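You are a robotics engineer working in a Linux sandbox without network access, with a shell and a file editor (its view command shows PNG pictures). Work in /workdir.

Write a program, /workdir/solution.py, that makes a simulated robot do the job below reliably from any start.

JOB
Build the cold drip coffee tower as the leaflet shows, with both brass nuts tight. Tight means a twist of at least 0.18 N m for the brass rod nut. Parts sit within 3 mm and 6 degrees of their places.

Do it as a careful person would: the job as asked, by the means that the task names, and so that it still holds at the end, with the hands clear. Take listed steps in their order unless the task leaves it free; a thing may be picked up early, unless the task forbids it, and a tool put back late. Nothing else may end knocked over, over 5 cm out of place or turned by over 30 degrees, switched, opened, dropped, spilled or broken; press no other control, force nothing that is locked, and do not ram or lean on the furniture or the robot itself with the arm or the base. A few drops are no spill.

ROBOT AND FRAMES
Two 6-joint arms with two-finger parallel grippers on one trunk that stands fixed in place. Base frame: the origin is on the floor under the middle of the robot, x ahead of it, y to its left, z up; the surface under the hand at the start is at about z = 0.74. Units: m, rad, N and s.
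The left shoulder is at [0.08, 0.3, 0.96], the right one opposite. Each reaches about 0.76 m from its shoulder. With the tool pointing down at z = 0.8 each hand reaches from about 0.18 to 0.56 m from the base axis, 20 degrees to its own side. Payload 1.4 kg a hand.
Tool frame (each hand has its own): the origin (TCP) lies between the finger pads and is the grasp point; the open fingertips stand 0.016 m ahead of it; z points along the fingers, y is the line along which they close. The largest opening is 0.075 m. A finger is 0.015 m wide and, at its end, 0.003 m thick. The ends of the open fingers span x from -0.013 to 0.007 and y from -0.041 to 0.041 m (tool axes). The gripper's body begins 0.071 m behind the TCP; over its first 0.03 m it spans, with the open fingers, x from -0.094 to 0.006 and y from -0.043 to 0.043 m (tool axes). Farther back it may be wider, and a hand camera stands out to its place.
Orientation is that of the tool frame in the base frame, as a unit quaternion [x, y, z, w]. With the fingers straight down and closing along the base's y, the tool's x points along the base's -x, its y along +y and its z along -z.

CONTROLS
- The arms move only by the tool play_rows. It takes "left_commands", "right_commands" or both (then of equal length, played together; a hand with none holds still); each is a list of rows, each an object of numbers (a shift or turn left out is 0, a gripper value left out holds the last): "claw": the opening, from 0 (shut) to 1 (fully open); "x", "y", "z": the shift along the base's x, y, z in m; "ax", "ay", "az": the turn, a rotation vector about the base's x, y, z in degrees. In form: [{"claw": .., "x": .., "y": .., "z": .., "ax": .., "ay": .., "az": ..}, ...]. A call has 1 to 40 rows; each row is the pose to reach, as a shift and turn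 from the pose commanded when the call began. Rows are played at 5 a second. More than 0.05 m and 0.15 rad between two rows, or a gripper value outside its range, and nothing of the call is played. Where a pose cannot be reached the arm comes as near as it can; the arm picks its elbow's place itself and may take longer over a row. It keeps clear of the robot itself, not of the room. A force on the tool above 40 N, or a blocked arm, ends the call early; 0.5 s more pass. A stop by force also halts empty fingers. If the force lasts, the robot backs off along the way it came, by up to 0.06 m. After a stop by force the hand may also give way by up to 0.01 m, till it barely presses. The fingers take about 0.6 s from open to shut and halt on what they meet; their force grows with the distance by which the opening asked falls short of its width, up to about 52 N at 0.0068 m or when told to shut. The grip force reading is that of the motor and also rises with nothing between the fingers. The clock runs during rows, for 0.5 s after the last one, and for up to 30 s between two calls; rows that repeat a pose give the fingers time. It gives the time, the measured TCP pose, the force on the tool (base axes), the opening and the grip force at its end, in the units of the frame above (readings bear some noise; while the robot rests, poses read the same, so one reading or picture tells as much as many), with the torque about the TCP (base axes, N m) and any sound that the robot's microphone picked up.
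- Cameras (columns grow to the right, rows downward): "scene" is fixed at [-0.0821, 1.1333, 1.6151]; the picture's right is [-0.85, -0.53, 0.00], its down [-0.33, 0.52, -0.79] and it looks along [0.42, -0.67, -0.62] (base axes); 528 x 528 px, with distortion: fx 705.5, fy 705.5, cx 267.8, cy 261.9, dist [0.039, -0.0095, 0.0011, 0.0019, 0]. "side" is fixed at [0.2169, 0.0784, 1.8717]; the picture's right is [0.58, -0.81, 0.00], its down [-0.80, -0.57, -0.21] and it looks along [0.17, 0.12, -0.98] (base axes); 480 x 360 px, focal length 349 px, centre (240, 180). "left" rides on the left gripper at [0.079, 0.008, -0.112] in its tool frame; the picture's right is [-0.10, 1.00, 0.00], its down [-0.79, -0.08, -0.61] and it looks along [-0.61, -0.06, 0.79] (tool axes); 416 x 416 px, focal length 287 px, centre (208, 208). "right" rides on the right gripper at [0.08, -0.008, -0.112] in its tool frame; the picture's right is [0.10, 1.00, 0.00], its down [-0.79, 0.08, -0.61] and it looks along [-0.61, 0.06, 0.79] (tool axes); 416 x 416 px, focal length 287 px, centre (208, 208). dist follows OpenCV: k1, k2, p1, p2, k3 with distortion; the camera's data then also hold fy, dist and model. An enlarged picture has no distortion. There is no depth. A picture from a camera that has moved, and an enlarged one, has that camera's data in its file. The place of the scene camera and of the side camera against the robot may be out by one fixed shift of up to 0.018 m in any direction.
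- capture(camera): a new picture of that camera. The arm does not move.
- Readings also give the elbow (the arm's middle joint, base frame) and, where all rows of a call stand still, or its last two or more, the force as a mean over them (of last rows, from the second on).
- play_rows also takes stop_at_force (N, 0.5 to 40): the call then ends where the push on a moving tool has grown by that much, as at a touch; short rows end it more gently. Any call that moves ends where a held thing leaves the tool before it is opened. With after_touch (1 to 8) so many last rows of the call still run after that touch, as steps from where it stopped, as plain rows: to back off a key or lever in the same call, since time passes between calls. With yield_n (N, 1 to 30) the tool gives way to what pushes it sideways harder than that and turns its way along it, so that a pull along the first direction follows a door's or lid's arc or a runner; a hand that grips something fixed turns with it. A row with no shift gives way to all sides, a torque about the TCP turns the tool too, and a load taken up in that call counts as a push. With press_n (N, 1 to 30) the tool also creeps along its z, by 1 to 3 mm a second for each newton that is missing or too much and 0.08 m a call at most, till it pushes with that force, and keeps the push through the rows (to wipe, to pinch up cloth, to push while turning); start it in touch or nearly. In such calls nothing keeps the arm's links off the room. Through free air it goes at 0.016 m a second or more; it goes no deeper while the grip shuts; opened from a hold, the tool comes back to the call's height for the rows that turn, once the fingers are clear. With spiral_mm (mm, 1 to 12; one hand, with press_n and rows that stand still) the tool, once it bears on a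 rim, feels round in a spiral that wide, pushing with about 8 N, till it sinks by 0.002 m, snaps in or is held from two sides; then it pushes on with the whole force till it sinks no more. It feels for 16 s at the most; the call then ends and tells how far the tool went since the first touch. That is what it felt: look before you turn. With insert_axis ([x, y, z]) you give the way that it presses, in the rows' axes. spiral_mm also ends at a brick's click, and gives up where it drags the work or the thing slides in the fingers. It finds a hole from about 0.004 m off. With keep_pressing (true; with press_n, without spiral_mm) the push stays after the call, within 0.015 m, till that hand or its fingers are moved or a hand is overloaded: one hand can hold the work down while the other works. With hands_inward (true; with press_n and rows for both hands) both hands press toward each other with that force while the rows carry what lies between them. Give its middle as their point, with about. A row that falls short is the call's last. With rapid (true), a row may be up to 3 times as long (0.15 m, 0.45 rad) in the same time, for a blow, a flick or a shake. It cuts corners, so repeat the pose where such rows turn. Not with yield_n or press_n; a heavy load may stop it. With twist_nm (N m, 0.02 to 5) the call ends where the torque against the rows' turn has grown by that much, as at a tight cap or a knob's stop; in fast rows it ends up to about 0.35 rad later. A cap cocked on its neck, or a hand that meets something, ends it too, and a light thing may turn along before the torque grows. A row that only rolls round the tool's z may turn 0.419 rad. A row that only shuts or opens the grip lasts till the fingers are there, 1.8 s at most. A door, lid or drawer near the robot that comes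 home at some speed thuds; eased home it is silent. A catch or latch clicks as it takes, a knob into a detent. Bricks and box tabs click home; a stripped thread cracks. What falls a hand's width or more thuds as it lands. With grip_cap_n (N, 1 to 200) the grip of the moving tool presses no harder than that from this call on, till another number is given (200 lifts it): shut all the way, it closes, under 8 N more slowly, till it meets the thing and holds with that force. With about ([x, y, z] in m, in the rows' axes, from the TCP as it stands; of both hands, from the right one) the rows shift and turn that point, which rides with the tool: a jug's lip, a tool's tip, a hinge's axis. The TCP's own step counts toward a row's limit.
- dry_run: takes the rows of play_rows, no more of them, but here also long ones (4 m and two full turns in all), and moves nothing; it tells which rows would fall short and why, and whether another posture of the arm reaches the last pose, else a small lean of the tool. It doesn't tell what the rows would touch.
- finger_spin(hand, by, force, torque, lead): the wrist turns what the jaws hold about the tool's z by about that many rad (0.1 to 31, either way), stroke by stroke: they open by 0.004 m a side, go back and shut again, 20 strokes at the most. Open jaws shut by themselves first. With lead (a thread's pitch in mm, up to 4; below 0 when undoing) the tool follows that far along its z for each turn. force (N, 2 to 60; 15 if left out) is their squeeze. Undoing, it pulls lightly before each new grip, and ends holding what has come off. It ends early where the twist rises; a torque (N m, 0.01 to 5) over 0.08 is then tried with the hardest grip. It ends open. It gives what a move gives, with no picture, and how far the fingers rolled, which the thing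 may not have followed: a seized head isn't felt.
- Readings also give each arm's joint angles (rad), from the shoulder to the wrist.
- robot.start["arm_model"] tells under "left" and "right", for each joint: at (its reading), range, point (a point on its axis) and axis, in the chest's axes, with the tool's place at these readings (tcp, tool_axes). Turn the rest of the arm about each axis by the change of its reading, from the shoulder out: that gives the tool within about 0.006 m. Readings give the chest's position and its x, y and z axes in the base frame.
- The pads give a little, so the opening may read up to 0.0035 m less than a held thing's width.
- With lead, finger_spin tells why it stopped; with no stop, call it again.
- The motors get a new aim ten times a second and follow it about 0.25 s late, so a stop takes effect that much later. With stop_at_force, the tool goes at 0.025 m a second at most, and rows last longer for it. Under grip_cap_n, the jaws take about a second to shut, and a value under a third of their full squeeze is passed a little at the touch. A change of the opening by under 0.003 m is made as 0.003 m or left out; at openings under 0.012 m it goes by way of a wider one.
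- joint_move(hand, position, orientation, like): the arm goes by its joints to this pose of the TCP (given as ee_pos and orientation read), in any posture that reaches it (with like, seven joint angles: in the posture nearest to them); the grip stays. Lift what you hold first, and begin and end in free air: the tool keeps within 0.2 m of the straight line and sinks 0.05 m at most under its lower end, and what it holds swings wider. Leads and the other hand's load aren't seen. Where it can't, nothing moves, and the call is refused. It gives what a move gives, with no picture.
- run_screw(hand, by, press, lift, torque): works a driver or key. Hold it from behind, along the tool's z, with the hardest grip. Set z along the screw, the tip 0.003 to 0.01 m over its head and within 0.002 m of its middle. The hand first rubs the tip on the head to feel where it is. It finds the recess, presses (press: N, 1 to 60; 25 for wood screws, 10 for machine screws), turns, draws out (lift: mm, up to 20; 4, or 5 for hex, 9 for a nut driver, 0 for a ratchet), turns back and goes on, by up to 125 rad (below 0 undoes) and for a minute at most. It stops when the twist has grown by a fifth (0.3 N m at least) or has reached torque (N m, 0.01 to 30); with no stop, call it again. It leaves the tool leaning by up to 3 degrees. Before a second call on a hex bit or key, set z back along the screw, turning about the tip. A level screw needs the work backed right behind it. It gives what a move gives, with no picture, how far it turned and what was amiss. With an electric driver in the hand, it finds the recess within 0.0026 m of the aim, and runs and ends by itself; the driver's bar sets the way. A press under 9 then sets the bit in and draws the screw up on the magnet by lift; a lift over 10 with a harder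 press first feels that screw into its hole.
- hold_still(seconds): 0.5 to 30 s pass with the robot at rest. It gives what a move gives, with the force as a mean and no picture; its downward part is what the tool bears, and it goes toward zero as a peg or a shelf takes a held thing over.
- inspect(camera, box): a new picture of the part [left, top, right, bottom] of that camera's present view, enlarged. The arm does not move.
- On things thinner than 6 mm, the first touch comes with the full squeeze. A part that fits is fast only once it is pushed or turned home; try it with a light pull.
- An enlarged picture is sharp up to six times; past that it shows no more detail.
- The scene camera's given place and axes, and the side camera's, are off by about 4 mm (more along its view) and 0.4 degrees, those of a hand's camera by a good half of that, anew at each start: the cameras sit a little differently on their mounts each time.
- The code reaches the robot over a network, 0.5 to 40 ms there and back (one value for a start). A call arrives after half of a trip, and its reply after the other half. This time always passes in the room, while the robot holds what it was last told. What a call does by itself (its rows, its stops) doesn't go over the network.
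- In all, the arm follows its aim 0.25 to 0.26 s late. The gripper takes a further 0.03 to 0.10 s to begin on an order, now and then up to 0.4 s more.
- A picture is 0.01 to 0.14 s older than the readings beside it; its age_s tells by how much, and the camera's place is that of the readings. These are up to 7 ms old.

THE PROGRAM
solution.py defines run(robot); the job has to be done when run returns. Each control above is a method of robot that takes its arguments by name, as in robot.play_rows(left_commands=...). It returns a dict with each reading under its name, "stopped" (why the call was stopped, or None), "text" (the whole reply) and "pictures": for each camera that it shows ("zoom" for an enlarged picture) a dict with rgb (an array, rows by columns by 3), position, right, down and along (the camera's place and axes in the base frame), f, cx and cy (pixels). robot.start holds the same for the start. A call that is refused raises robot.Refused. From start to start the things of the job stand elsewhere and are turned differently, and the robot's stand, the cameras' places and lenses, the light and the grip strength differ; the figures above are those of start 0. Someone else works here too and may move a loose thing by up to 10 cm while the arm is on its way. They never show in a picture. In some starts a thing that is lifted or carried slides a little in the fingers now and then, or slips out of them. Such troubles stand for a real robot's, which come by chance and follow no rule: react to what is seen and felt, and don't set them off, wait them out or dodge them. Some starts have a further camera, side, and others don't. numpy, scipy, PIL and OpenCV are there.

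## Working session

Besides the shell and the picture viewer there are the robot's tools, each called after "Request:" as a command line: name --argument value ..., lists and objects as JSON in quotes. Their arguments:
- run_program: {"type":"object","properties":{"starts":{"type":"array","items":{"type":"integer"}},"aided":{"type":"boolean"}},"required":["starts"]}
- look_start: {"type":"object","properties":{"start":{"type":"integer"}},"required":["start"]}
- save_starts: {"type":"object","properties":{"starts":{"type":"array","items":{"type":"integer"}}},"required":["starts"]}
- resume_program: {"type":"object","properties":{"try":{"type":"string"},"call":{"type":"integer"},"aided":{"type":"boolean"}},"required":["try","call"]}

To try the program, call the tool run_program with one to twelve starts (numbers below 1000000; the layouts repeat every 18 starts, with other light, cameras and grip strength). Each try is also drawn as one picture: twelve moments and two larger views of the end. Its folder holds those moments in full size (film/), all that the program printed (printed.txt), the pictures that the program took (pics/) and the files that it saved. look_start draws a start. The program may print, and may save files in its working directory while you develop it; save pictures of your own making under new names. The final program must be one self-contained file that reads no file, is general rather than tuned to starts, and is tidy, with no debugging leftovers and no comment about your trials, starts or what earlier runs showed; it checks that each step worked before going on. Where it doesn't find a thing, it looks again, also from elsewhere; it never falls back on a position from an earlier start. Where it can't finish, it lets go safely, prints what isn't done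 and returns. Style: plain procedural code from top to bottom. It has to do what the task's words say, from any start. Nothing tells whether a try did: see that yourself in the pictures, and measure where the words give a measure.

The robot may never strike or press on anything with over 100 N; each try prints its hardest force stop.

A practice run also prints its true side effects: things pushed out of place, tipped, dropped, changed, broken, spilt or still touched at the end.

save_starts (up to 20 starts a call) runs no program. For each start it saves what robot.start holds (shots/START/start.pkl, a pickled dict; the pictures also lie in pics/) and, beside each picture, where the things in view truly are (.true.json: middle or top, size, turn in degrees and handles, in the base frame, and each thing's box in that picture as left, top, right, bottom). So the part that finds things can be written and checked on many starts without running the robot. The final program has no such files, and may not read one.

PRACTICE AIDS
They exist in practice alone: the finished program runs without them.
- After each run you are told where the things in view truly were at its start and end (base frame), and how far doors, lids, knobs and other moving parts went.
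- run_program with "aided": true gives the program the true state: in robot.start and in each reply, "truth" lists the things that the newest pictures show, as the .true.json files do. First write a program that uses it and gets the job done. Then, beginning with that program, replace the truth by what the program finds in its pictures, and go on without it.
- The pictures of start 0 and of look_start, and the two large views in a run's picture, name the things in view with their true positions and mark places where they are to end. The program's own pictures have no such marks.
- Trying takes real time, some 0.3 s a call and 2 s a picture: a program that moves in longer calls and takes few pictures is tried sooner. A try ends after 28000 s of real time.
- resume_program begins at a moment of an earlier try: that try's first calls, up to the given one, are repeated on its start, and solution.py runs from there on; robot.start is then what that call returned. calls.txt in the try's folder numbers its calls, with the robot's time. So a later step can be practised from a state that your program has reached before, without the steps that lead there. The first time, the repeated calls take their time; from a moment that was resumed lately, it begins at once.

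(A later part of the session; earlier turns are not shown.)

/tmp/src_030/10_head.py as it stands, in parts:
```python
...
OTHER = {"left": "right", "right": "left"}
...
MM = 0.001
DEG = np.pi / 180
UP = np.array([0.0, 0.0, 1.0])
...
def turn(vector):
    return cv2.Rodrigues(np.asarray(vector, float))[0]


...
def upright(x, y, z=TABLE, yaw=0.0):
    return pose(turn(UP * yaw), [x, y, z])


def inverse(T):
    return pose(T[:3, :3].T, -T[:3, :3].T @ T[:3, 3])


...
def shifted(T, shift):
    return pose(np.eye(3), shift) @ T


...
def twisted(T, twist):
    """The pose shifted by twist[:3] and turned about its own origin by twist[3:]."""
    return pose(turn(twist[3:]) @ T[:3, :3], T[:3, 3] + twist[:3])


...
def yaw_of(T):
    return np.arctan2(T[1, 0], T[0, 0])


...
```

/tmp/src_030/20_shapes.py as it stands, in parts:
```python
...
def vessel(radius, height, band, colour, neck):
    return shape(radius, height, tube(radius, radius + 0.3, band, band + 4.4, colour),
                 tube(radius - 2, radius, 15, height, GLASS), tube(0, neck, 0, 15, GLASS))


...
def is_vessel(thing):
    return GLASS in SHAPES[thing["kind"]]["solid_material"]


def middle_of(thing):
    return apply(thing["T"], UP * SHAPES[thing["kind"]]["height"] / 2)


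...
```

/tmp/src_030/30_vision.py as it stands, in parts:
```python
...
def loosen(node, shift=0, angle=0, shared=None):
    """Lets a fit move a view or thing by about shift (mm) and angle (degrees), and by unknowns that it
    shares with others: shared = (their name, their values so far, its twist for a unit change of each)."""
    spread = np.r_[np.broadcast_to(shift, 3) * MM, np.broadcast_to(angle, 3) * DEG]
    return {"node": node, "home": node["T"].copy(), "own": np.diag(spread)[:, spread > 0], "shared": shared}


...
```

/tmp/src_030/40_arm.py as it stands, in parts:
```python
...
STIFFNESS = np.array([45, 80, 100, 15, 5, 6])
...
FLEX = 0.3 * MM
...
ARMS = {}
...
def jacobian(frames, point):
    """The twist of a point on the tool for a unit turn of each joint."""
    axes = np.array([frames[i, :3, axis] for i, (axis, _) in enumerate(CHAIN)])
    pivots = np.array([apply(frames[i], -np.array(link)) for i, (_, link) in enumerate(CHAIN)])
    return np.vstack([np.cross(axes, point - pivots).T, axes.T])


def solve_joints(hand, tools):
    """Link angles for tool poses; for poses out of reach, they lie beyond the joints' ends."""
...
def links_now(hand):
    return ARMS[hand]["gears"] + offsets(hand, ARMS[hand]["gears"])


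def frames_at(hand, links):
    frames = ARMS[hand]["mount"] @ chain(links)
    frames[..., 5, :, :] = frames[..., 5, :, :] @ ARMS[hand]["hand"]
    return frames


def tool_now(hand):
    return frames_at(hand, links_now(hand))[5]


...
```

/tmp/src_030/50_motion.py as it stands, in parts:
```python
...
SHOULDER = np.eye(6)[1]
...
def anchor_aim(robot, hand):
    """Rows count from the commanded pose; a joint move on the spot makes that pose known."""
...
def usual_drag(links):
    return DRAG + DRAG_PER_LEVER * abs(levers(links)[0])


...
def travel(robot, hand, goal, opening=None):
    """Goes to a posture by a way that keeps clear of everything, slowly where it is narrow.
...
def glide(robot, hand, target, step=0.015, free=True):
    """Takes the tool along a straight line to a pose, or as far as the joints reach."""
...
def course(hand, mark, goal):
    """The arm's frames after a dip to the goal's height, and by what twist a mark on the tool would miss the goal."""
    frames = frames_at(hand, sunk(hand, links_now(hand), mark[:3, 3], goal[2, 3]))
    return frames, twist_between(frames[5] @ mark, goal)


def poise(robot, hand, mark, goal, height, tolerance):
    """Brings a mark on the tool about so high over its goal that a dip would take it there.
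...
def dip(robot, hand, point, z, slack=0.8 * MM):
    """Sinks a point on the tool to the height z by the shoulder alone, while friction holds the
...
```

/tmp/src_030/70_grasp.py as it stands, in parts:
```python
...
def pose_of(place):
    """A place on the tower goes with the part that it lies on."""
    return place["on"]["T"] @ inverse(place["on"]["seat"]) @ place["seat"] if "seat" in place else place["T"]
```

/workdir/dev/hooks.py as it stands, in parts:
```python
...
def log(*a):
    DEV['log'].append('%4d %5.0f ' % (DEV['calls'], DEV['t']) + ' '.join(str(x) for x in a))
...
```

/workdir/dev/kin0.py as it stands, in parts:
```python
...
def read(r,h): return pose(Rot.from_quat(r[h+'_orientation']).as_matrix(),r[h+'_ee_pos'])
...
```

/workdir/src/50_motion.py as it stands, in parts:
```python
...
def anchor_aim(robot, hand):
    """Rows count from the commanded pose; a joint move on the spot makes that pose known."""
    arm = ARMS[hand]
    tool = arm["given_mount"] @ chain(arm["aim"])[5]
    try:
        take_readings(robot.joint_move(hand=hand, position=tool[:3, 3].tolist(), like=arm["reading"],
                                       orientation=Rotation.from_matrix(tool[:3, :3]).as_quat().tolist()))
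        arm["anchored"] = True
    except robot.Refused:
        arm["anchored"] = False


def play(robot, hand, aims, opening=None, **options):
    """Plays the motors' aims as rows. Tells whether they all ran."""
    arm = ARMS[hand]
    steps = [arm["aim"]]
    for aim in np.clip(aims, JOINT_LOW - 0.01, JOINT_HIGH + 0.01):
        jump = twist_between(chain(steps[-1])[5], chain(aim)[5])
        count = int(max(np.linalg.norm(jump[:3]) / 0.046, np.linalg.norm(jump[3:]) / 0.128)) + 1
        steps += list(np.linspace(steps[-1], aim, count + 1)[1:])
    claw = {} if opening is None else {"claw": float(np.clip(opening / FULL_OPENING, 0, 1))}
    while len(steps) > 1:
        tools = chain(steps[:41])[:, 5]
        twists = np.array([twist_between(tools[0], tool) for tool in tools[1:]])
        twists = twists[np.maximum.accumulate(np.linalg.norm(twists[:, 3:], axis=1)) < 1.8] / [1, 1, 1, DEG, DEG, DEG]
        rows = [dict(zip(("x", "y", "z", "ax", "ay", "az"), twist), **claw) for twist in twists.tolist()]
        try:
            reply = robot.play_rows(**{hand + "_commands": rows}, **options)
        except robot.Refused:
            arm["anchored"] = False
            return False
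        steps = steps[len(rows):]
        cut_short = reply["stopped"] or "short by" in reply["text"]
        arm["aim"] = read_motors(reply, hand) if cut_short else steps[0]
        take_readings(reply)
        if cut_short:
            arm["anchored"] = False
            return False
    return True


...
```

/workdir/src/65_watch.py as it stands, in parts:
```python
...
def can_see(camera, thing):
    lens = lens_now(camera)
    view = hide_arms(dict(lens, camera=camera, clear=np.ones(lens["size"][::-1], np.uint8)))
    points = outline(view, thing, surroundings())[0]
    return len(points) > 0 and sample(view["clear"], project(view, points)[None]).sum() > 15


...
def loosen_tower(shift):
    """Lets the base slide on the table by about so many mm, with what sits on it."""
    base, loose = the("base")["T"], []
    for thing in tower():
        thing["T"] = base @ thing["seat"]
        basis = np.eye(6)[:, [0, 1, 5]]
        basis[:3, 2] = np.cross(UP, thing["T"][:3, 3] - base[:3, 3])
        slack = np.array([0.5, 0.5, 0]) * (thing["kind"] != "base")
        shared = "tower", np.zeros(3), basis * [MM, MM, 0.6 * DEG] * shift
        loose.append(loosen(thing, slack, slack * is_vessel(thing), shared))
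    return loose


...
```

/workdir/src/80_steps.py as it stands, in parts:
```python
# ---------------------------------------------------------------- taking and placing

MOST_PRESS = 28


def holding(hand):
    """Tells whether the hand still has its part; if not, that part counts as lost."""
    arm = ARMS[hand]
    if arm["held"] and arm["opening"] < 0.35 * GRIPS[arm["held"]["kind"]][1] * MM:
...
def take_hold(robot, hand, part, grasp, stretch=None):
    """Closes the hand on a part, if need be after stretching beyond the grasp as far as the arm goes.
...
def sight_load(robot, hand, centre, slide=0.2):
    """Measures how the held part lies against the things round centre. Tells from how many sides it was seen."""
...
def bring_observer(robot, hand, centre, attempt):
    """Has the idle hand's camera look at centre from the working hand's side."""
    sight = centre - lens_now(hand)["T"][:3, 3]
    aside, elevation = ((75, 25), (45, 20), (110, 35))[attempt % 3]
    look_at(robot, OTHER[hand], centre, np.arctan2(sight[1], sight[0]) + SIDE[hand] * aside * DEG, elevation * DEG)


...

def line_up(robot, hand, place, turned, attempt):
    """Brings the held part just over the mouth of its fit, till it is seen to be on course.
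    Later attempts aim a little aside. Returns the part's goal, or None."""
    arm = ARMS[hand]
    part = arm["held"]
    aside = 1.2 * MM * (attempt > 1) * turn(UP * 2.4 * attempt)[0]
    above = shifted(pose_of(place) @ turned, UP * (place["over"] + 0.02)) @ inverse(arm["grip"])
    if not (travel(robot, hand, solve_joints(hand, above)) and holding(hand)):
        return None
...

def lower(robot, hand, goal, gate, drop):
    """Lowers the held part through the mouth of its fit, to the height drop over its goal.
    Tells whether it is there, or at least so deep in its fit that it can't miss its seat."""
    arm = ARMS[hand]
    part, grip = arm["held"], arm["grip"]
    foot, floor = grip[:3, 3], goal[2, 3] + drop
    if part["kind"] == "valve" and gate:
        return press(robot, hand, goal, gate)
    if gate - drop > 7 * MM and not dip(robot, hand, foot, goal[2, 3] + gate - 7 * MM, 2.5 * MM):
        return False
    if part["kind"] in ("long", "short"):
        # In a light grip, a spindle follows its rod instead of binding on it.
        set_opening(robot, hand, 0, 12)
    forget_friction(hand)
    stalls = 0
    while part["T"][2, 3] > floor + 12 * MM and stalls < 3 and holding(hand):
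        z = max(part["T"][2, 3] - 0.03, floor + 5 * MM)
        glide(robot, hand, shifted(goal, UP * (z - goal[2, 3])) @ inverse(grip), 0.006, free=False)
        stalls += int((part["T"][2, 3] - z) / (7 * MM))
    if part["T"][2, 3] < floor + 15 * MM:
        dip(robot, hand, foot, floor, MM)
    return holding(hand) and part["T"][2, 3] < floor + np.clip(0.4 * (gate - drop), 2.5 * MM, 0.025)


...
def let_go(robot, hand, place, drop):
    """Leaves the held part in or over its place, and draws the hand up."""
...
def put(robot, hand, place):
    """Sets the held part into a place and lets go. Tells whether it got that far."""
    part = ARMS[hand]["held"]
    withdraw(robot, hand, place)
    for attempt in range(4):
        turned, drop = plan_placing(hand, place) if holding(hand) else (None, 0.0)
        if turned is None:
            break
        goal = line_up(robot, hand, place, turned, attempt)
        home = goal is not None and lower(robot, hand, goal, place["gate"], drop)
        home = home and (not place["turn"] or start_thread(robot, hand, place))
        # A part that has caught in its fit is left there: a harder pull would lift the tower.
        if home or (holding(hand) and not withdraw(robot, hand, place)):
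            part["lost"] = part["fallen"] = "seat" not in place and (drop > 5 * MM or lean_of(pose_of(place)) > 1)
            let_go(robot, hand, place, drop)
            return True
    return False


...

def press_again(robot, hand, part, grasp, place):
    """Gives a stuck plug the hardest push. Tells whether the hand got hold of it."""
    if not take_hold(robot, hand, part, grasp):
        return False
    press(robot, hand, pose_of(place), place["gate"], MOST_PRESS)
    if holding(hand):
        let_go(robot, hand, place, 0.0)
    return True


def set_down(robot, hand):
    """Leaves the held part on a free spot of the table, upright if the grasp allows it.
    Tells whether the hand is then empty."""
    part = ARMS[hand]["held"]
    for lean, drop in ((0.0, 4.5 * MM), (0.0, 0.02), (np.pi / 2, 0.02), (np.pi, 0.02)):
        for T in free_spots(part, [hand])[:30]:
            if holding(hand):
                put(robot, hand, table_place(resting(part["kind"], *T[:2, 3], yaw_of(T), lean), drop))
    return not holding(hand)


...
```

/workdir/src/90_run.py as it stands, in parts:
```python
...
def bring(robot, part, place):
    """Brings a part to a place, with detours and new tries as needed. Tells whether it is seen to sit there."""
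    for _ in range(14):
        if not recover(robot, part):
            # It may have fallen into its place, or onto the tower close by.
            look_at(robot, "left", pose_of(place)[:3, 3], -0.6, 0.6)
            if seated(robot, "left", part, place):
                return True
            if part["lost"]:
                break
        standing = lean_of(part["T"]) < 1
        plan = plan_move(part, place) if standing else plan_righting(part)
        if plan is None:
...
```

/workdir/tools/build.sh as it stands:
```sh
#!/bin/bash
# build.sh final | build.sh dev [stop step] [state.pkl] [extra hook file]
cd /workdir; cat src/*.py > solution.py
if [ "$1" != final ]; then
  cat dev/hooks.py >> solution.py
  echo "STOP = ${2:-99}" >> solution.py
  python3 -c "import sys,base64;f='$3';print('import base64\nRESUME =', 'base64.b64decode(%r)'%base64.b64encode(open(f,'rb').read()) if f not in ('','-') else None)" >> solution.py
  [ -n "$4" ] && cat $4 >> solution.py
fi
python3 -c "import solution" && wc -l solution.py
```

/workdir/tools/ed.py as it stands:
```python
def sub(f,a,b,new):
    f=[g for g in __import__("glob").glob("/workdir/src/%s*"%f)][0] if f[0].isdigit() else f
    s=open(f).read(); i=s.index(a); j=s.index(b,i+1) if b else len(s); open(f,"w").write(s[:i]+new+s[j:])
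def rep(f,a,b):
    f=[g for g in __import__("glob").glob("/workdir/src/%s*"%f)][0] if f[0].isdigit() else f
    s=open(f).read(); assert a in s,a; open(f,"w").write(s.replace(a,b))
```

```bash
cd /workdir && awk '/STEP 14/{p=1} /STEP 15/{p=0} p' runs/032_start135/log.txt | cut -c1-200 | head -48; sed -n 95,128p src/20_shapes.py | cut -c1-200
```

```text
1358  2321 ==== STEP 14 ('valve', 'flask', 0, 178, 193, 260) real 3575
1358  2321 plan valve [581.1 -20.  740. ] ('left', 'tilt 52', True) 2.1s
1364  2337  refit valve 2 [  28.7 -124.5    0. ] lean [0. 0.] yaw -89.5 moved [-0.1 -0.2  0.   0.   0.   0. ] le 0.96/0.4 [ 0.4 -0.   0.4] sc 0.86/1.0 [ 0.2 -0.1 -0.1] si 0.89/0.2 [-0.  -0.2 -0. ]
1366  2339  refit valve 1 [  28.9 -124.6    0. ] lean [0. 0.] yaw -89.5 moved [0.1 0.1 0.  0.  0.  0. ] le 0.97/0.6 [-0.  -0.1  0.5]
1369  2344  poise True 3 [-0.1 -0.7  0.  -0.  -0.1 -0.3] h 5.5 el 1.36
1372  2347  dip True 3 -0.6 dq [ 0 10 -1  2  0  0] lag [ -4  33   6   4 -14  -7]
1373  2349  opening (0, 48) 0.0105 46.3
1374  2352 pick True
1377  2362 bring_observer False
1380  2362  refit valve 2 [ -3.2   1.1 276.4] lean [0.9 0.3] yaw -89.7 moved [ 0.7 -2.8  0.8 -1.  -0.9  0. ] le 0.84/0.8 [-0.8 -1.   0.7] ri 0.94/0.8 [-0.4  0.6 -1.2] sc 0.95/0.8 [ 0.2  0.2 -0.4]
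1393  2381  poise True 13 [ 0.2  0.2 -0.   0.1  0.1  0.1] h 9.2 el 1.05
1396  2381  refit valve 2 [  0.6   1.9 269.1] lean [0.8 1.2] yaw -89.8 moved [-0.7 -0.5 -0.1 -0.   0.1  0. ] le 0.85/0.7 [-1.4 -1.5  0.5] ri 0.94/0.8 [-0.9  0.5 -0.7] sc 0.94/0.8 [ 0.2  0.2 -0.4]
1397  2385  poise True 1 [ 0.1 -0.4  0.   0.2  0.2  0.1] h 6.1 el 1.46
1398  2386   push [ 0.4 -0.8 -5.5] dq [-2 12 -3  3 -3  0] lag [ 8 19 15 -3 13  2] [-1.7, 0.6, 1.1]
1399  2387   push [-0.2 -0.6 -7.1] dq [-2 12  1  3 -3  0] lag [ 9 24 11 -3 13  2] [-1.0, -0.2, 3.2]
1399  2387  dip True 2 -0.2 dq [-2 13  1  3 -3  0] lag [ 9 24 11 -3 13  2]
1400  2388   push [ 0.4 -0.6 -9.2] dq [-1 17  0  3 -2  0] lag [ 1 32  6  8  5 -1] [-4.4, 3.3, 0.2]
1401  2389   push [ 0.6 -0.6 -9.3] dq [-1 18  0  3 -3  1] lag [ 1 44 11 19  7 -1] [-3.3, 2.8, 3.4]
1402  2390   push [-0.4 -1.5 -9.4] dq [-4 18 -1  4 -3  3] lag [ 4 57 19 36 10 -4] [-6.1, 4.7, 3.5]
1403  2392   push [ 0.3 -0.8 -9.9] dq [-2 19 -1  5 -2  3] lag [ 1 68 28 52 12 -7] [-4.3, 4.5, 7.0]
1404  2393   push [  0.3  -0.9 -10.5] dq [-2 20 -1  5 -3  4] lag [  1  79  36  67  15 -11] [-4.3, 4.2, 9.3]
1405  2394   push [  0.2  -0.9 -10.9] dq [-3 21  0  4 -3  4] lag [  1  92  42  82  17 -15] [-3.6, 2.9, 12.4]
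1406  2395   push [ -0.2  -1.6 -11.5] dq [-4 23 -2  6 -4  4] lag [  3 102  52  97  20 -19] [-6.1, 3.9, 13.3]
1407  2396   push [  0.   -2.7 -13.3] dq [-6 27 -2  3 -4  2] lag [  4 110  59 112  24 -22] [-5.8, 5.5, 16.0]
1408  2397   push [  1.3  -3.  -15.3] dq [-4 32 -2 -3 -4  2] lag [  3 117  63 128  28 -24] [-3.0, 3.0, 17.8]
1409  2398   push [  2.2  -3.2 -17.7] dq [-4 39 -5 -1 -4  2] lag [  2 123  72 142  31 -26] [-7.0, 5.5, 16.6]
1410  2400   push [  2.6  -3.8 -20.4] dq [-4 45 -5 -3 -4  0] lag [  2 129  75 154  35 -26] [-4.8, 4.1, 19.2]
1411  2401   push [  3.3  -3.8 -25.9] dq [-3 56 -5 -3 -4 -1] lag [  1 131  79 169  39 -25] [-5.0, 4.2, 18.9]
1412  2402   push [  3.7  -3.4 -26.7] dq [-1 58 -5 -3 -1 -1] lag [ -1 142  81 175  40 -24] [-5.7, 4.9, 20.5]
1413  2404   push [  3.8  -5.3 -17.3] dq [ -2  41  -1 -18   2  -8] lag [  1 -25  -3  15  -3   7] [0.2, -1.3, -1.7]
1413  2404 PRESS True 16 [  3.8  -5.3 -17.3   0.5   1.2   0.1]
1413  2404  lower True 16 [ 2.1 -5.   3.6 -0.8 -0.4  0.1] F [0.2, -1.3, -1.7]
1415  2406  opening (0.022,) 0.0218 0.0
1416  2408 put True
1419  2408  refit valve 2 [ -0.4   1.1 180.5] lean [-0.3 -0.7] yaw -89.9 moved [-0.4 -1.   2.5  0.3  0.7  0. ] le 0.98/0.4 [-1.8 -1.1 -0.4] ri 0.92/0.8 [-1.1  0.5 -0.4] sc 0.96/0.8 [ 0.2  0.1 -0.4]
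1420  2412 bring_observer False
1423  2412  refit valve 2 [ -0.4   1.2 180.4] lean [-0.4 -0.8] yaw -89.9 moved [-0.2 -0.6  2.4  0.4  0.8  0. ] le 0.98/0.4 [-1.8 -1.3 -0.6] ri 0.91/0.8 [-2.4  1.3 -1.4] sc 0.96/0.8 [ 0.2  0.2 -0.4]
1424  2418 bring_observer False
1427  2418  refit valve 2 [ -0.3   1.  180.6] lean [-0.4 -0.6] yaw -89.9 moved [ 0.4 -0.6  2.6  0.4  0.6 -0. ] le 0.98/0.4 [-1.8 -1.3 -0.4] ri 0.92/0.8 [-1.2  1.1  0.1] sc 0.96/0.8 [ 0.2  0.1 -0.3]
1427  2418 seated False
1427  2418 plan valve [454.9 -48.5 920.6] ('right', 'tilt 44', True) 3.9s
1433  2433  refit valve 2 [ -0.7   1.4 180.6] lean [-0.4 -0.6] yaw -89.9 moved [-0.2 -0.2  0.   0.   0.   0. ] ri 0.96/0.5 [-0.9  0.3 -0.3] sc 0.96/0.8 [ 0.2 -0.1 -0.2] si 0.39/0.2 [-0.5 -0.3 -0.1]
1435  2436  refit valve 1 [ -0.5  -0.5 180.6] lean [-0.4 -0.6] yaw -89.9 moved [1.9 0.2 0.  0.  0.  0. ] ri 0.97/0.6 [-1.7  1.2 -1. ]
1447  2453  poise True 12 [-0.4  0.5 -0.   1.6  1.1  0.4] h 4.3 el 1.54
1448  2454  dip True 1 -5.5 dq [ 0 22  1 -1 -6 -3] lag [17  4  4  8 19 14]
1449  2455  opening (0, 48) 0.0109 47.2
1450  2458 pick True
1457  2472 bring_observer False
            "solids": np.vstack([p[1] for p in pieces]) * MM,
            "solid_material": np.concatenate([np.full(len(p[1]), p[2]) for p in pieces])}


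SHAPES = {
    "leaflet": shape(290, 260,
                     sheet([(0, -212, 2), (0, 212, 2), (150, 212, 260), (150, -212, 260), (0, -212, 2)], 8, GREY,
                           [[0, -208, 6, 1, 208, 256, 0, 0, 1000], [20, -205, 0, 175, 205, 6, 0, 0, 1000]]),
                     sheet([(10, 212, 2), (190, 212, 2), (190, -212, 2), (10, -212, 2)], 16, GREY)),
    "base": shape(107, 200, block((-95, -50, 1.5), (95, 50, 19), STONE),
                  lathe([(32.1 + 2.5 * np.cos(a), 22 + 2 * np.sin(a)) for a in (np.arange(8) + 0.5) * np.pi / 4], BRASS),
                  tube(0, 3.9, 20, 200, STEEL, 0, 70), tube(0, 3.9, 20, 200, STEEL, 0, -70)),
    "mat": shape(29, 9, tube(0, 29, 0, 9, CORK, 1.5)),
    "beaker": vessel(28, 65, 49.5, RED, 28),
    "long": shape(13, 88, spindle(88)),
    "short": shape(13, 62, spindle(62)),
    "yoke": shape(85, 10, tube(21, 34, 0, 10, WOOD, 0.8),
                  tube(4.7, 15, 0, 10, WOOD, 0.8, 70), tube(4.7, 15, 0, 10, WOOD, 0.8, -70),
                  block((27, -15, 0), (70, 15, 9.7), WOOD, (0,), (70, 4.7)),
                  block((-70, -15, 0), (-27, 15, 9.7), WOOD, (0,), (-70, 4.7))),
    "cup": vessel(27, 56, 41, GREEN, 20),
    "sieve": shape(16, 43, tube(0, 16, 0, 3, GREY), tube(0, 2, 3, 29, STEEL), tube(0, 6, 29, 43, STEEL, 2.5)),
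    "spreader": shape(28, 14, tube(0, 28, 5, 14, GREY), tube(0, 23, 0, 5, GREY)),
    "nut": shape(13, 16, lathe([(0, 0), (9, 0), (9, 4), (12.5, 4), (12.5, 13), (10.5, 16), (0, 16)], BRASS)),
    "flask": vessel(28, 86, 69.4, BLUE, 20),
    "valve": shape(16, 104, tube(0, 16, 0, 11, BLUE), tube(0, 3, 11, 82, STEEL), tube(0, 6, 82, 104, BLUE, 2.5)),
    "lid": shape(29, 15, tube(8.7, 29, 5.5, 15, WOOD, 1.8), tube(8.7, 24, 0, 5.5, WOOD)),
    "trunk": shape(460, 700, block((-90, -440, 70), (155, 440, 155), DARK), tube(0, 35, 155, 700, DARK, 0, -50)),
    "fingertips": shape(50, 16, fingertip(1), fingertip(-1)),
}
# On the table, the spreader's wall mirrors its green, and what lies under the rim is lost in the shade.
SHADED_SPREADER = shape(28, 14, tube(0, 28, 5, 14, WHITE), tube(0, 23, 0, 5, GREY))
# When the sieve lies on its side, its disc mirrors the table.
TOPPLED_SIEVE = shape(16, 43, tube(0, 16, 0, 3, STEEL), tube(0, 2, 3, 29, WHITE), tube(0, 6, 29, 43, WHITE, 2.5))
```

```bash
cd /workdir && grep -n -A12 "^def pose_of" src/*.py | cut -d- -f3- | cut -c1-200; grep -n -A16 "^def loosen(" src/*.py | cut -d- -f3- | cut -c1-200;  grep -n -A7 "^def in_the_air\|^def on_table\|^def is_vessel\|^def table_place\|^def landmarks" src/*.py | cut -d- -f3- | cut -c1-200
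```

```text
src/70_grasp.py:155:def pose_of(place):
    """A place on the tower goes with the part that it lies on."""
    return place["on"]["T"] @ inverse(place["on"]["seat"]) @ place["seat"] if "seat" in place else place["T"]


src/30_vision.py:235:def loosen(node, shift=0, angle=0, shared=None):
    """Lets a fit move a view or thing by about shift (mm) and angle (degrees), and by unknowns that it
    shares with others: shared = (their name, their values so far, its twist for a unit change of each)."""
    spread = np.r_[np.broadcast_to(shift, 3) * MM, np.broadcast_to(angle, 3) * DEG]
    return {"node": node, "home": node["T"].copy(), "own": np.diag(spread)[:, spread > 0], "shared": shared}


def match_edges(views, things, reach, others):
    matches = []
    for view in views:
        hiding = [thing for thing in without(others, *things) + things if thing is TRUNK or in_sight(view, thing)]
        for thing in things:
            if in_sight(view, thing):
                pixels = max(2, int(round(reach * pixels_per_mm(view, thing))))
                match = find_edges(view, outline(view, thing, hiding), pixels)
                if match and len(match["points"]) > 3:
                    match["local"] = apply(inverse(thing["T"]), match["points"])
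src/20_shapes.py:167:def is_vessel(thing):
    return GLASS in SHAPES[thing["kind"]]["solid_material"]


def middle_of(thing):
    return apply(thing["T"], UP * SHAPES[thing["kind"]]["height"] / 2)



src/60_survey.py:152:def on_table(thing, shift):
    return loosen(thing, (shift, shift, 0), (0, 0, shift * shows_yaw(thing)))


src/60_survey.py:156:def in_the_air(thing, shift=3):
    return loosen(thing, shift, (shift, shift, shift * shows_yaw(thing)))


def missing_kinds():
    kinds = list(SEARCH_ORDER)
    for thing in THINGS:
        kinds.remove(thing["kind"])

src/60_survey.py:174:def landmarks():
    return [thing for thing in THINGS if thing["kind"] != "leaflet"]


def loose_parts():
    return [thing for thing in landmarks() if "seat" not in thing]



src/70_grasp.py:151:def table_place(T, drop=4.5 * MM):
    return {"T": T, "gate": 0.0, "over": drop + 0.01, "drop": drop, "turn": 0.0, "leeway": 6 * MM}


def pose_of(place):
    """A place on the tower goes with the part that it lies on."""
    return place["on"]["T"] @ inverse(place["on"]["seat"]) @ place["seat"] if "seat" in place else place["T"]
```

```bash
cd /workdir && cat src/85_nuts.py; cat tools/drift.py
```

```text
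# ---------------------------------------------------------------- the nuts

PITCH = 1.25 * MM
NUT_HOME = 190 * MM
FIRST_TURN = 48 * DEG
LAG_SCATTER = np.array([5, 8, 12, 12, 5, 4]) * 1e-3
# Well over the 0.18 N m asked for, and short of the twist that would turn the tower on the table.
TIGHT = 0.26


def swivel(robot, hand, centre, tool, start, end, free=False):
    """Swings a tool pose round the upright axis through centre, from one angle to another.
    Returns the clockwise twist that the hand then exerts: the mean of its reading and what its joints' lag tells."""
    angles = np.linspace(start, end, int(abs(end - start) / 0.1) + 2)[1:]
    path = solve_joints(hand, np.array([upright(*centre, a) @ upright(*-centre) @ tool for a in angles]))
    forget_friction(hand)
    if not follow(robot, hand, path, free=free):
        return 0.0
    J = jacobian(frames_at(hand, links_now(hand)), centre)[[0, 1, 2, 5]] / (STIFFNESS * LAG_SCATTER)
    load = np.linalg.lstsq(J.T, (links_now(hand) - path[-1]) / LAG_SCATTER, rcond=None)[0]
    return (load[3] + ARMS[hand]["torque"][2]) / 2


def start_thread(robot, hand, place):
    """Gives the held nut its first turn, if it is seen to sit on the rod's tip; one that still rides high
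    is eased toward the rod's axis meanwhile. Tells whether it is seen to have sunk onto the thread."""
    nut = ARMS[hand]["held"]
    seen, miss = sight_load(robot, hand, middle_of(nut)), (pose_of(place) - nut["T"])[:3, 3]
    if not seen or np.linalg.norm(miss) > 3.5 * MM:
        return False
    high = np.linalg.norm(miss) > 2 * MM
    shift = miss * high - 1.5 * MM * UP
    swivel(robot, hand, middle_of(nut) + shift, shifted(tool_now(hand), shift), 0, -place["turn"])
    if high:
        seen, miss = sight_load(robot, hand, middle_of(nut)), (pose_of(place) - nut["T"])[:3, 3]
    return seen > 0 and np.linalg.norm(miss) <= 2 * MM


def plan_strokes(nut):
    """The hand, first grasp and angle of the longest clockwise stroke that can be made with ease."""
    costs = {hand: strain_at(hand, nut, nut["T"], 0, 0.025, wide_opening("nut")) + TILTS[:, None] ** 2 for hand in HANDS}
    plans = []
    for hand in HANDS:
        for angle in np.array([120, 96, 72, 48, 30]) * DEG:
            total = over_stroke(costs[hand], angle) + 3 / angle
            plans.append((total.min(), hand, grasps("nut").reshape(-1, 4, 4)[total.argmin()], angle))
    cost, *plan = min(plans, key=lambda plan: plan[0])
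    return plan if np.isfinite(cost) else None


def stroke(robot, hand, centre, tool, angle, longest, twists):
    """Turns the gripped nut by up to the angle, in steps that shorten as its twist grows over that of the
    first steps, till it is tight or the fingers begin to roll off it. Notes each step's twist.
    Returns the angle turned and the most that the twist grew."""
    turned = grown = peak = 0.0
    while turned < angle - DEG and ARMS[hand]["opening"] > 0.02 and grown < TIGHT and (peak < 0.15 or grown > peak - 0.03):
        step = min(longest if grown < 0.05 else max(TIGHT + 0.04 - grown, 3 * DEG), angle - turned)
        twists.append(swivel(robot, hand, centre, tool, -turned, -turned - step))
        turned += step
        grown = twists[-1] - np.clip(np.median(twists[:24]), 0.03, 0.14)
        peak = max(peak, grown)
    return turned, peak


def tighten(robot, nut):
    """Runs a nut down its rod stroke by stroke. Tells whether it ended tight and is seen to be home."""
    plan = plan_strokes(nut)
    if plan is None:
        return False
    hand, grasp, angle = plan
    opening, twists, peaks, tight = wide_opening("nut"), nut.setdefault("twists", []), np.zeros(5), False
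    park(robot, OTHER[hand], middle_of(nut)[None])
    if not travel(robot, hand, solve_joints(hand, shifted(nut["T"] @ grasp, UP * 0.025)), opening):
        return False
    for count in range(int(9 * 2 * np.pi / angle)):
        # A stroke under load may have shifted the tower.
        if count % 4 == 0 or peaks[-1] > 0.1:
            views = watch(robot, nut, middle_of(nut), 0.11)
            refit(views, nut, loosen(nut, 0.5), 0.6 + 4 * peaks[-1])
            error = arm_error(views, hand, middle_of(nut))
        nut["T"] = the("base")["T"] @ nut["seat"]
        centre, tool = middle_of(nut) - error, shifted(nut["T"] @ grasp, -error)
        for _ in range(3):
            if np.linalg.norm(apply(tool_now(hand), PAD) - apply(tool, PAD)) > 2.5 * MM:
                glide(robot, hand, tool)
        far = nut["seat"][2, 3] > NUT_HOME + 1.2 * PITCH
        set_opening(robot, hand, 0, 36 if far else 200)
        longest = 10 * DEG if peaks[-1] > 0.2 else angle if far else 18 * DEG
        turned, peak = stroke(robot, hand, centre, tool, angle, longest, twists)
        peaks = np.r_[peaks[1:], peak]
        # Weak fingers roll off the nut again and again, a little short of the twist aimed at.
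        tight = peaks[-2:].min() > TIGHT or np.median(peaks) > 0.8 * TIGHT
        nut["seat"] = upright(*nut["seat"][:2, 3], max(NUT_HOME, nut["seat"][2, 3] - PITCH * turned / (2 * np.pi)))
        ease_off(robot, hand, opening)
        if tight or not turned or peaks.min() > 0.15:
            break
        swivel(robot, hand, centre, shifted(tool, UP * 5 * MM * (peak > 0.15)), -turned, 0, free=True)
    glide(robot, hand, shifted(tool_now(hand), UP * 0.025))
    home = {"on": the("base"), "seat": upright(*nut.pop("seat")[:2, 3], NUT_HOME), "leeway": MM}
    if seated(robot, hand, nut, home):
        nut["seat"] = home["seat"]
    return tight and "seat" in nut


import sys,glob,pickle,numpy as np,re
np.set_printoptions(linewidth=200)
for d in sorted(sum([glob.glob('runs/'+a) for a in sys.argv[1:]],[])):
    M=pickle.load(open(d+'/moves.pkl','rb')); print(d,'joint_moves',[l.split()[0] for l in open(d+'/calls.txt') if 'joint_move' in l], [l[:4].strip()+l[15:22] for l in open(d+'/log.txt') if 'TEXT' in l or 'STOPPED' in l])
    for h in ('left','right'):
        A=[m for m in M if m['hand']==h and m['free']]; out=[]
        for k in range(0,2400,300):
            B=[m for m in A if k<=m['call']<k+300]
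            if len(B)<8: continue
            e=np.array([m['q1']-m['path'][-1] for m in B]); w=np.array([np.sign(m['path'][-1]-(m['path'][-2] if len(m['path'])>1 else m['q0'])) for m in B]); big=np.array([len(m['path'])>6 for m in B])
            if big.sum()>2: out.append('%d:%s'%(k,' '.join('%d'%x for x in (np.median(e[big],0)*1e3).round())))
        print('  ',h[0],' | '.join(out))
```

```bash
cd /workdir && python3 tools/drift.py '032_start12[689]' 032_start135 032_start133 | cut -c1-250; sed -n 122,130p runs/032_start135/calls.txt | cut -c1-200
```

```text
runs/032_start126 joint_moves ['1', '3'] []
   l 0:-1 -1 2 -4 0 -4 | 300:-3 1 -3 2 -3 -8 | 600:-4 -1 2 -6 0 -3 | 900:-4 0 1 -4 -1 -2
   r 0:2 -1 0 3 0 1 | 300:3 -2 0 0 0 3 | 900:0 1 -5 4 -4 -3
runs/032_start128 joint_moves ['1', '3'] []
   l 0:0 -1 0 -1 1 3 | 300:1 -3 5 -3 -1 -4 | 600:-3 -5 3 -5 -3 -1 | 900:-4 -5 3 -2 -1 -2
   r 0:-1 0 0 -2 0 1 | 300:1 -1 1 -1 0 -4 | 900:0 -1 1 -1 -5 -2
runs/032_start129 joint_moves ['1', '3', '122', '496'] ['121PED sto', '121 heard:', '495PED sto']
   l 0:0 0 1 -1 -1 5 | 300:7 0 0 1 0 5 | 600:5 -1 -4 1 7 6 | 900:2 -5 4 -6 6 6 | 1200:-1 6 -5 5 -3 5
   r 0:0 1 -1 1 -3 -1 | 300:-2 -2 0 0 -5 -3 | 600:1 -2 3 0 1 -3 | 900:0 3 -6 6 0 -6 | 1200:2 -2 -2 1 2 6
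runs/032_start133 joint_moves ['1', '3', '399'] ['398PED sto']
   l 0:0 -1 1 -2 -1 -1 | 300:8 12 -11 9 11 17 | 600:10 5 -10 -1 13 18 | 900:11 -2 4 -13 15 20 | 1200:12 8 4 -15 17 21
   r 0:0 0 2 0 4 0 | 300:0 0 1 1 6 3 | 600:0 0 -1 0 -2 -1 | 1200:1 -2 0 1 -1 -1
runs/032_start135 joint_moves ['1', '3', '125', '676', '1273'] ['124PED sto', '675PED sto', '675 heard:', '1272PED sto']
   l 0:0 2 1 -1 4 3 | 300:14 2 4 -13 17 18 | 600:-2 -2 2 -7 2 2 | 900:-2 -3 7 -10 0 0 | 1200:-2 1 2 1 0 -7 | 1500:0 -1 3 -3 -1 -2 | 1800:-1 -2 5 -3 -1 -2
   r 0:0 -1 1 -1 1 7 | 300:4 2 0 0 6 8 | 600:-2 10 -8 2 -4 -4 | 900:-5 16 -28 17 -2 -13 | 1200:-8 18 -19 7 -12 -16
122 269.8 s play_rows
123 271.7 s play_rows
124 274.8 s play_rows
125 275.6 s joint_move
126 282.3 s play_rows
127 282.3 s capture
128 282.4 s inspect
129 282.5 s inspect
130 288.8 s play_rows
```

```bash
cd /workdir && cp -r src /tmp/src_033 && cat > /tmp/e1.py <<'EOF'
exec(open('/workdir/tools/ed.py').read())
rep('50','''def play(robot, hand, aims''','''def doubt_aims():
    """After a stop, or after many calls, the commanded poses are no longer those reckoned."""
    for arm in ARMS.values():
        arm["anchored"] = False


def play(robot, hand, aims''')
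rep('50','''        except robot.Refused:
            arm["anchored"] = False
            return False
        steps''','''        except robot.Refused:
            doubt_aims()
            return False
        steps''')
rep('50','''        if cut_short:
            arm["anchored"] = False
''','''        if cut_short:
            doubt_aims()
''')
rep('65','''        slack = np.array([0.5, 0.5, 0]) * (thing["kind"] != "base")
        shared = "tower", np.zeros(3), basis * [MM, MM, 0.6 * DEG] * shift
        loose.append(loosen(thing, slack, slack * is_vessel(thing), shared))
''','''        slack = 0 if thing["kind"] == "base" else 1.5 if is_vessel(thing) else 0.5
        loose.append(loosen(thing, (slack, slack, 0), 0, ("tower", np.zeros(3), basis * [MM, MM, 0.6 * DEG] * shift)))
''')
rep('80','''MOST_PRESS = 28


''','')
sub('80','def line_up(','def lower(','''def sidestep(attempt):
    """A new try at a fit aims a little aside, each time another way."""
    return 1.2 * MM * (attempt > 1) * turn(UP * 2.4 * attempt)[0]


def line_up(robot, hand, place, turned, attempt):
    """Brings the held part just over its place, till it is seen to be on course. Returns the part's goal, or None."""
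    arm = ARMS[hand]
    part = arm["held"]
    above = shifted(pose_of(place) @ turned, UP * (place["over"] + 0.02)) @ inverse(arm["grip"])
    if not (travel(robot, hand, solve_joints(hand, above)) and holding(hand)):
        return None
    centre = pose_of(place)[:3, 3] + UP * place["over"]
    vantages = [0, 1, 2] if "seat" in place else []
    if vantages and not can_see(OTHER[hand], part):
        bring_observer(robot, hand, centre, vantages.pop(0))
    for look in range(7):
        sides = sight_load(robot, hand, centre, 1.0 if attempt and not look else 0.2)
        while sides < 2 and vantages:
            bring_observer(robot, hand, centre, vantages.pop(0))
            sides = sight_load(robot, hand, centre)
        goal = shifted(pose_of(place) @ turned, sidestep(attempt))
        over = shifted(goal, UP * place["over"])
        miss = course(hand, arm["grip"], over)[1]
        if not (holding(hand) and (sides or "seat" not in place)) or np.linalg.norm(miss * [1, 1, 0, 0.1, 0.1, 0.1]) > 0.035:
            break
        miss *= [1, 1, 0, 0.012, 0.012, 0.06 * (part["kind"] == "yoke")]
        if look and np.linalg.norm(miss) < place["leeway"] * (0.9 + look / 8):
            return goal if place["gate"] in (0, place["over"]) or poise_at_mouth(robot, hand, goal, place["gate"]) else None
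        if not (poise(robot, hand, arm["grip"], over, 7 * MM, place["leeway"] / 2) and holding(hand)):
            break
    return None


def poise_at_mouth(robot, hand, goal, gate):
    """Brings the held part just over a fit deep in a vessel, leaning inward by as much as the last dip will tip it outward."""
    swing = jacobian(frames_at(hand, links_now(hand)), goal[:3, 3])[:, 1]
    mouth = twisted(goal, np.r_[UP, swing[3:] / swing[2]] * gate)
    return holding(hand) and poise(robot, hand, ARMS[hand]["grip"], mouth, 6 * MM, 0.5 * MM) and holding(hand)


def press(robot, hand, goal, gate, limit):
    """Sinks the held plug through a neck's mouth to its goal by the shoulder alone, pushing harder bit by bit: up to the
    limit, or once it is in, till some newtons more sink it no deeper. The shoulder's lag tells the force; the other motors
    take up their share of it, so that the plug stays upright. Then it eases off. Tells whether the plug went in."""
    arm = ARMS[hand]
    plug, before, trim, mark = arm["held"], arm["gears"], np.zeros(6), IN_NECK
    if not dip(robot, hand, arm["grip"][:3, 3], goal[2, 3] + gate - MM, 1.5 * MM):
        return False
    lever = -jacobian(frames_at(hand, links_now(hand)), tool_now(hand)[:3, 3])[2]
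    lead, (down, up) = lever / STIFFNESS, usual_drag(before) * SHOULDER
    for _ in range(30):
        force = max(0.0, (arm["aim"] - arm["gears"] - down)[1] / lead[1])
        height = (plug["T"] - goal)[2, 3] + force * FLEX
        if height < mark:
            mark, limit = height - MM, np.clip(force + 4.5, limit, MOST_PRESS)
        if force > limit:
            break
        trim[3:] += (before - arm["gears"])[3:]
        aim = np.where(SHOULDER, arm["gears"] + down + 2 * lead, before + trim + 1.3 * lead) + force * lead
        if not (play(robot, hand, [aim] * 3) and holding(hand)):
            break
    play(robot, hand, [arm["gears"] + 0.9 * up + lead * left - SHOULDER * (force - left) * FLEX / lever[1]
                       for left in np.linspace(force, 0, 8)])
    return holding(hand) and height < IN_NECK


def plug_in(robot, hand, place, turned):
    """Feels for its neck with the held plug, a little more firmly each time. Tells whether it went in."""
    for attempt in range(12):
        if holding(hand):
            sight_load(robot, hand, middle_of(ARMS[hand]["held"]))
        goal = shifted(pose_of(place) @ turned, sidestep(attempt))
        if not poise_at_mouth(robot, hand, goal, place["gate"]):
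            break
        if press(robot, hand, goal, place["gate"], 7 + attempt):
            return True
    return False


''')
EOF
python3 /tmp/e1.py; grep -n "push \[" runs/032_start129/log.txt | cut -c1-150 | head -12; grep -c "" src/80_steps.py
```

```text
549:1281  2221   push [ 0.6 -0.2 -0.7] dq [-1  2 -1 -1  0  0] lag [ 1 27  0  7 -7  7] [-2.4, -2.4, 1.2]
550:1282  2222   push [ 0.5  0.2 -4.2] dq [0 7 0 0 0 0] lag [ 1 31 -1  6 -7  7] [-5.6, -4.3, -0.6]
551:1283  2224   push [ 0.   0.8 -4.4] dq [1 8 0 0 0 1] lag [-1 36 -1  7 -7  6] [-4.1, -4.0, 0.4]
552:1284  2225   push [-0.6  2.  -6.3] dq [ 2 11  0  0 -3  6] lag [-2 37  0  7 -3  1] [-5.3, -4.7, 0.3]
554:1285  2226   push [-0.5  2.7 -9.2] dq [ 2 17 -1 -1 -6  5] lag [ -2  46  13  38   8 -10] [-2.7, -3.5, 1.6]
555:1286  2227   push [  0.9   1.3 -10.1] dq [-1 18  0 -2 -7  3] lag [  2  59  18  56  14 -14] [-4.2, -3.2, 4.6]
556:1287  2228   push [  0.3   1.6 -11.2] dq [ 0 19  1 -1 -7  4] lag [  1  73  25  81  20 -17] [-5.3, -4.5, 7.1]
557:1288  2229   push [  0.3   1.6 -11.7] dq [ 0 20  1 -1 -6  3] lag [  1  87  34 107  25 -19] [-2.9, -3.0, 9.8]
558:1289  2230   push [  2.5   2.5 -22.7] dq [ 0 41  1 -8 -4 -1] lag [  2  80  42 140  28 -18] [-2.9, -2.7, 8.4]
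559:1290  2231   push [  2.1   3.2 -23. ] dq [ 1 42  1 -8 -4  0] lag [  1  94  39 136  32 -18] [-5.0, -3.3, 9.3]
560:1291  2234   push [  2.8   3.3 -19.2] dq [  0  38  -1 -12  -3   1] lag [  1 -35   1   4  -1   0] [3.2, 3.4, -2.3]
337
```

```bash
cd /workdir && cat > /tmp/e2.py <<'EOF'
exec(open('/workdir/tools/ed.py').read())
rep('80','''taking and placing

''','''taking and placing

# A plug is in its neck once it is this near its seat. Under a harder push (N), the wrist would give way.
IN_NECK = 7 * MM
MOST_PRESS = 18


''')
sub('80','def poise_at_mouth(','def press(','''def poise_at_mouth(robot, hand, goal, gate):
    """Brings the held part just over a fit deep in a vessel. A plug leans inward by as much as the press will tip it outward."""
    if not holding(hand):
        return False
    swing = jacobian(frames_at(hand, links_now(hand)), goal[:3, 3])[:, 1]
    mouth = twisted(goal, np.r_[UP, swing[3:] / swing[2] * (ARMS[hand]["held"]["kind"] == "valve")] * gate)
    return poise(robot, hand, ARMS[hand]["grip"], mouth, 6 * MM, 0.5 * MM) and holding(hand)


''')
sub('80','def plug_in(','def lower(','''def plug_in(robot, hand, place, turned):
    """Feels for its neck with the held plug, a little more firmly each time. Tells whether it went in."""
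    plug, gate = ARMS[hand]["held"], place["gate"]
    for attempt in range(11):
        sight_load(robot, hand, middle_of(plug))
        goal = shifted(pose_of(place) @ turned, sidestep(attempt))
        if poise_at_mouth(robot, hand, goal, gate) and press(robot, hand, goal, gate, 6 + attempt):
            return True
        if not poise_at_mouth(robot, hand, goal, gate):
            break
    return False


''')
rep('80','''    if part["kind"] == "valve" and gate:
        return press(robot, hand, goal, gate)
''','')
rep('80','''        home = goal is not None and lower(robot, hand, goal, place["gate"], drop)
''','''        plugs = part["kind"] == "valve" and "seat" in place
        home = goal is not None and (plug_in(robot, hand, place, turned) if plugs else lower(robot, hand, goal, place["gate"], drop))
''')
sub('80','def press_again(','def set_down(','''def press_again(robot, hand, part, grasp, place):
    """Sets a stuck plug upright and pushes it once more. Tells whether the hand got hold of it."""
    if not take_hold(robot, hand, part, grasp):
        return False
    sight_load(robot, hand, middle_of(part))
    goal = upright(*pose_of(place)[:3, 3], yaw_of(part["T"]))
    glide(robot, hand, shifted(goal, UP * (part["T"] - goal)[2, 3]) @ inverse(ARMS[hand]["grip"]), free=False)
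    if holding(hand):
        press(robot, hand, goal, place["gate"], 12)
    if holding(hand):
        let_go(robot, hand, place, 0.0)
    return True


''')
rep('90','''    for _ in range(14):
        if not recover''','''    for _ in range(14):
        doubt_aims()
        if not recover''')
EOF
python3 /tmp/e2.py; awk 'length>130' src/*.py | cut -c1-160; cat src/70_grasp.py | sed -n '1,200p' | grep -n -A14 "^def park" | cut -c1-170; grep -n -A22 "^def park" src/60_survey.py | cut -d- -f2- | cut -c1-170
```

```text
        home = goal is not None and (plug_in(robot, hand, place, turned) if plugs else lower(robot, hand, goal, place["gate"], drop))
34:def park(robot, hand, points=TABLE_MIDDLE + grid(0.5, 0.05) * [0.5, 1, 0]):
    """Folds an arm away at its side, where it hides the fewest of the points from the fixed cameras."""
    postures = np.array([(yaw * SIDE[hand], -0.45, 1.95, 1.4, 0, 0) for yaw in (1.3, 0.7, 1.9)])
    hidden = sum(in_the_way(hand, postures[:, None], lens["T"][:3, 3], points).mean(1) for lens in FIXED_CAMERAS.values())
    goal = postures[np.argmin(hidden + np.array([0, 0.02, 0.05]))]
    return np.abs(links_now(hand) - goal).max() < 0.2 or travel(robot, hand, goal)


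def take_view(robot, camera, centre=None, radius=0.0):
    """A new view of a camera, or an enlarged one of a ball round centre."""
    lens = lens_now(camera)
    share = 1.0
    if centre is not None:
        share = 2 * radius * lens["f"] / np.linalg.norm(centre - lens["T"][:3, 3]) / lens["size"].min()
    if share > 0.8 and camera in HANDS:
        picture = robot.capture(camera=camera)["pictures"][camera]
    else:
        half = lens["size"] * np.clip(share, 1 / 6, 0.8) / 2
        middle = np.clip(project(lens, centre), half, lens["size"] - half)
        box = np.r_[middle - half, middle + half].round().astype(int).tolist()
        picture = robot.inspect(camera=camera, box=box)["pictures"]["zoom"]
    view = dict(make_view(picture, camera), T=lens["T"].copy())
    if camera in HANDS:
```

```bash
cd /workdir && cat > /tmp/e3.py <<'EOF'
exec(open('/workdir/tools/ed.py').read())
rep('90','''        doubt_aims()
''','')
rep('60','''    return np.abs(links_now(hand) - goal).max() < 0.2 or travel(robot, hand, goal)
''','''    parked = np.abs(links_now(hand) - goal).max() < 0.2 or travel(robot, hand, goal)
    if parked:
        anchor_aim(robot, hand)
    return parked
''')
rep('50','''def doubt_aims():
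    """After a stop, or after many calls, the commanded poses are no longer those reckoned."""
    for arm in ARMS.values():
        arm["anchored"] = False


''','')
rep('50','''            doubt_aims()
            return False
        steps''','''            arm["anchored"] = False
            return False
        steps''')
rep('50','''            doubt_aims()
''','''            # A stop changes the commanded poses of both hands.
            arm["anchored"] = ARMS[OTHER[hand]]["anchored"] = False
''')
rep('80','''        plugs = part["kind"] == "valve" and "seat" in place
        home = goal is not None and (plug_in(robot, hand, place, turned) if plugs else lower(robot, hand, goal, place["gate"], drop))
''','''        if part["kind"] == "valve" and "seat" in place:
            home = goal is not None and plug_in(robot, hand, place, turned)
        else:
            home = goal is not None and lower(robot, hand, goal, place["gate"], drop)
''')
EOF
python3 /tmp/e3.py; grep -n "park(" src/*.py | cut -c1-150
cat > tools/presses.py <<'EOF'
import sys,glob,re
for f in sorted(sum([glob.glob('runs/%s_*/log.txt'%r) for r in sys.argv[1:]],[])):
    L=open(f).read().split('\n'); out=[]; on=False; z0=0; d='-'
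    for i,l in enumerate(L):
        if 'push [' in l:
            n=[float(x) for x in re.findall(r'-?\d+\.?\d*',l.split('push')[1])]
            if on: out.append('%.0f:%.0f'%(n[-1],z0-n[2]))
            last=n
        if ' dip ' in l and 'push' in L[i-1]: on=True; z0=last[2]; d=l.split()[5]
        if 'PRESS' in l:
            r=[x for x in L[i:i+8] if 'refit valve' in x][:1]
            print(f[5:17],l.split()[3],'dip',d,' '.join(out),'xy',last[:2], r and r[0].split('valve')[1].split('yaw')[0].replace('  ',' ')); out=[]; on=False
EOF
tools/build.sh dev
```

```text
src/60_survey.py:34:def park(robot, hand, points=TABLE_MIDDLE + grid(0.5, 0.05) * [0.5, 1, 0]):
src/60_survey.py:255:    park(robot, hand)
src/60_survey.py:311:        park(robot, hand)
src/60_survey.py:324:            park(robot, hand)
src/65_watch.py:138:    park(robot, hands[1], centre[None])
src/65_watch.py:144:        park(robot, hand)
src/65_watch.py:153:        park(robot, hand)
src/80_steps.py:327:    return distance > 0.62 and park(robot, OTHER[hand], middle_of(part)[None]) and fetch(robot, hand, part)
src/85_nuts.py:72:    park(robot, OTHER[hand], middle_of(nut)[None])
src/87_check.py:45:    if not (park(robot, OTHER[hand], middle_of(part)[None]) and travel(robot, hand, start, 0.0)):
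src/90_run.py:60:        park(robot, OTHER[hand], np.array([middle_of(part), pose_of(target)[:3, 3]]))
src/90_run.py:120:        park(robot, hand)
2621 solution.py
```

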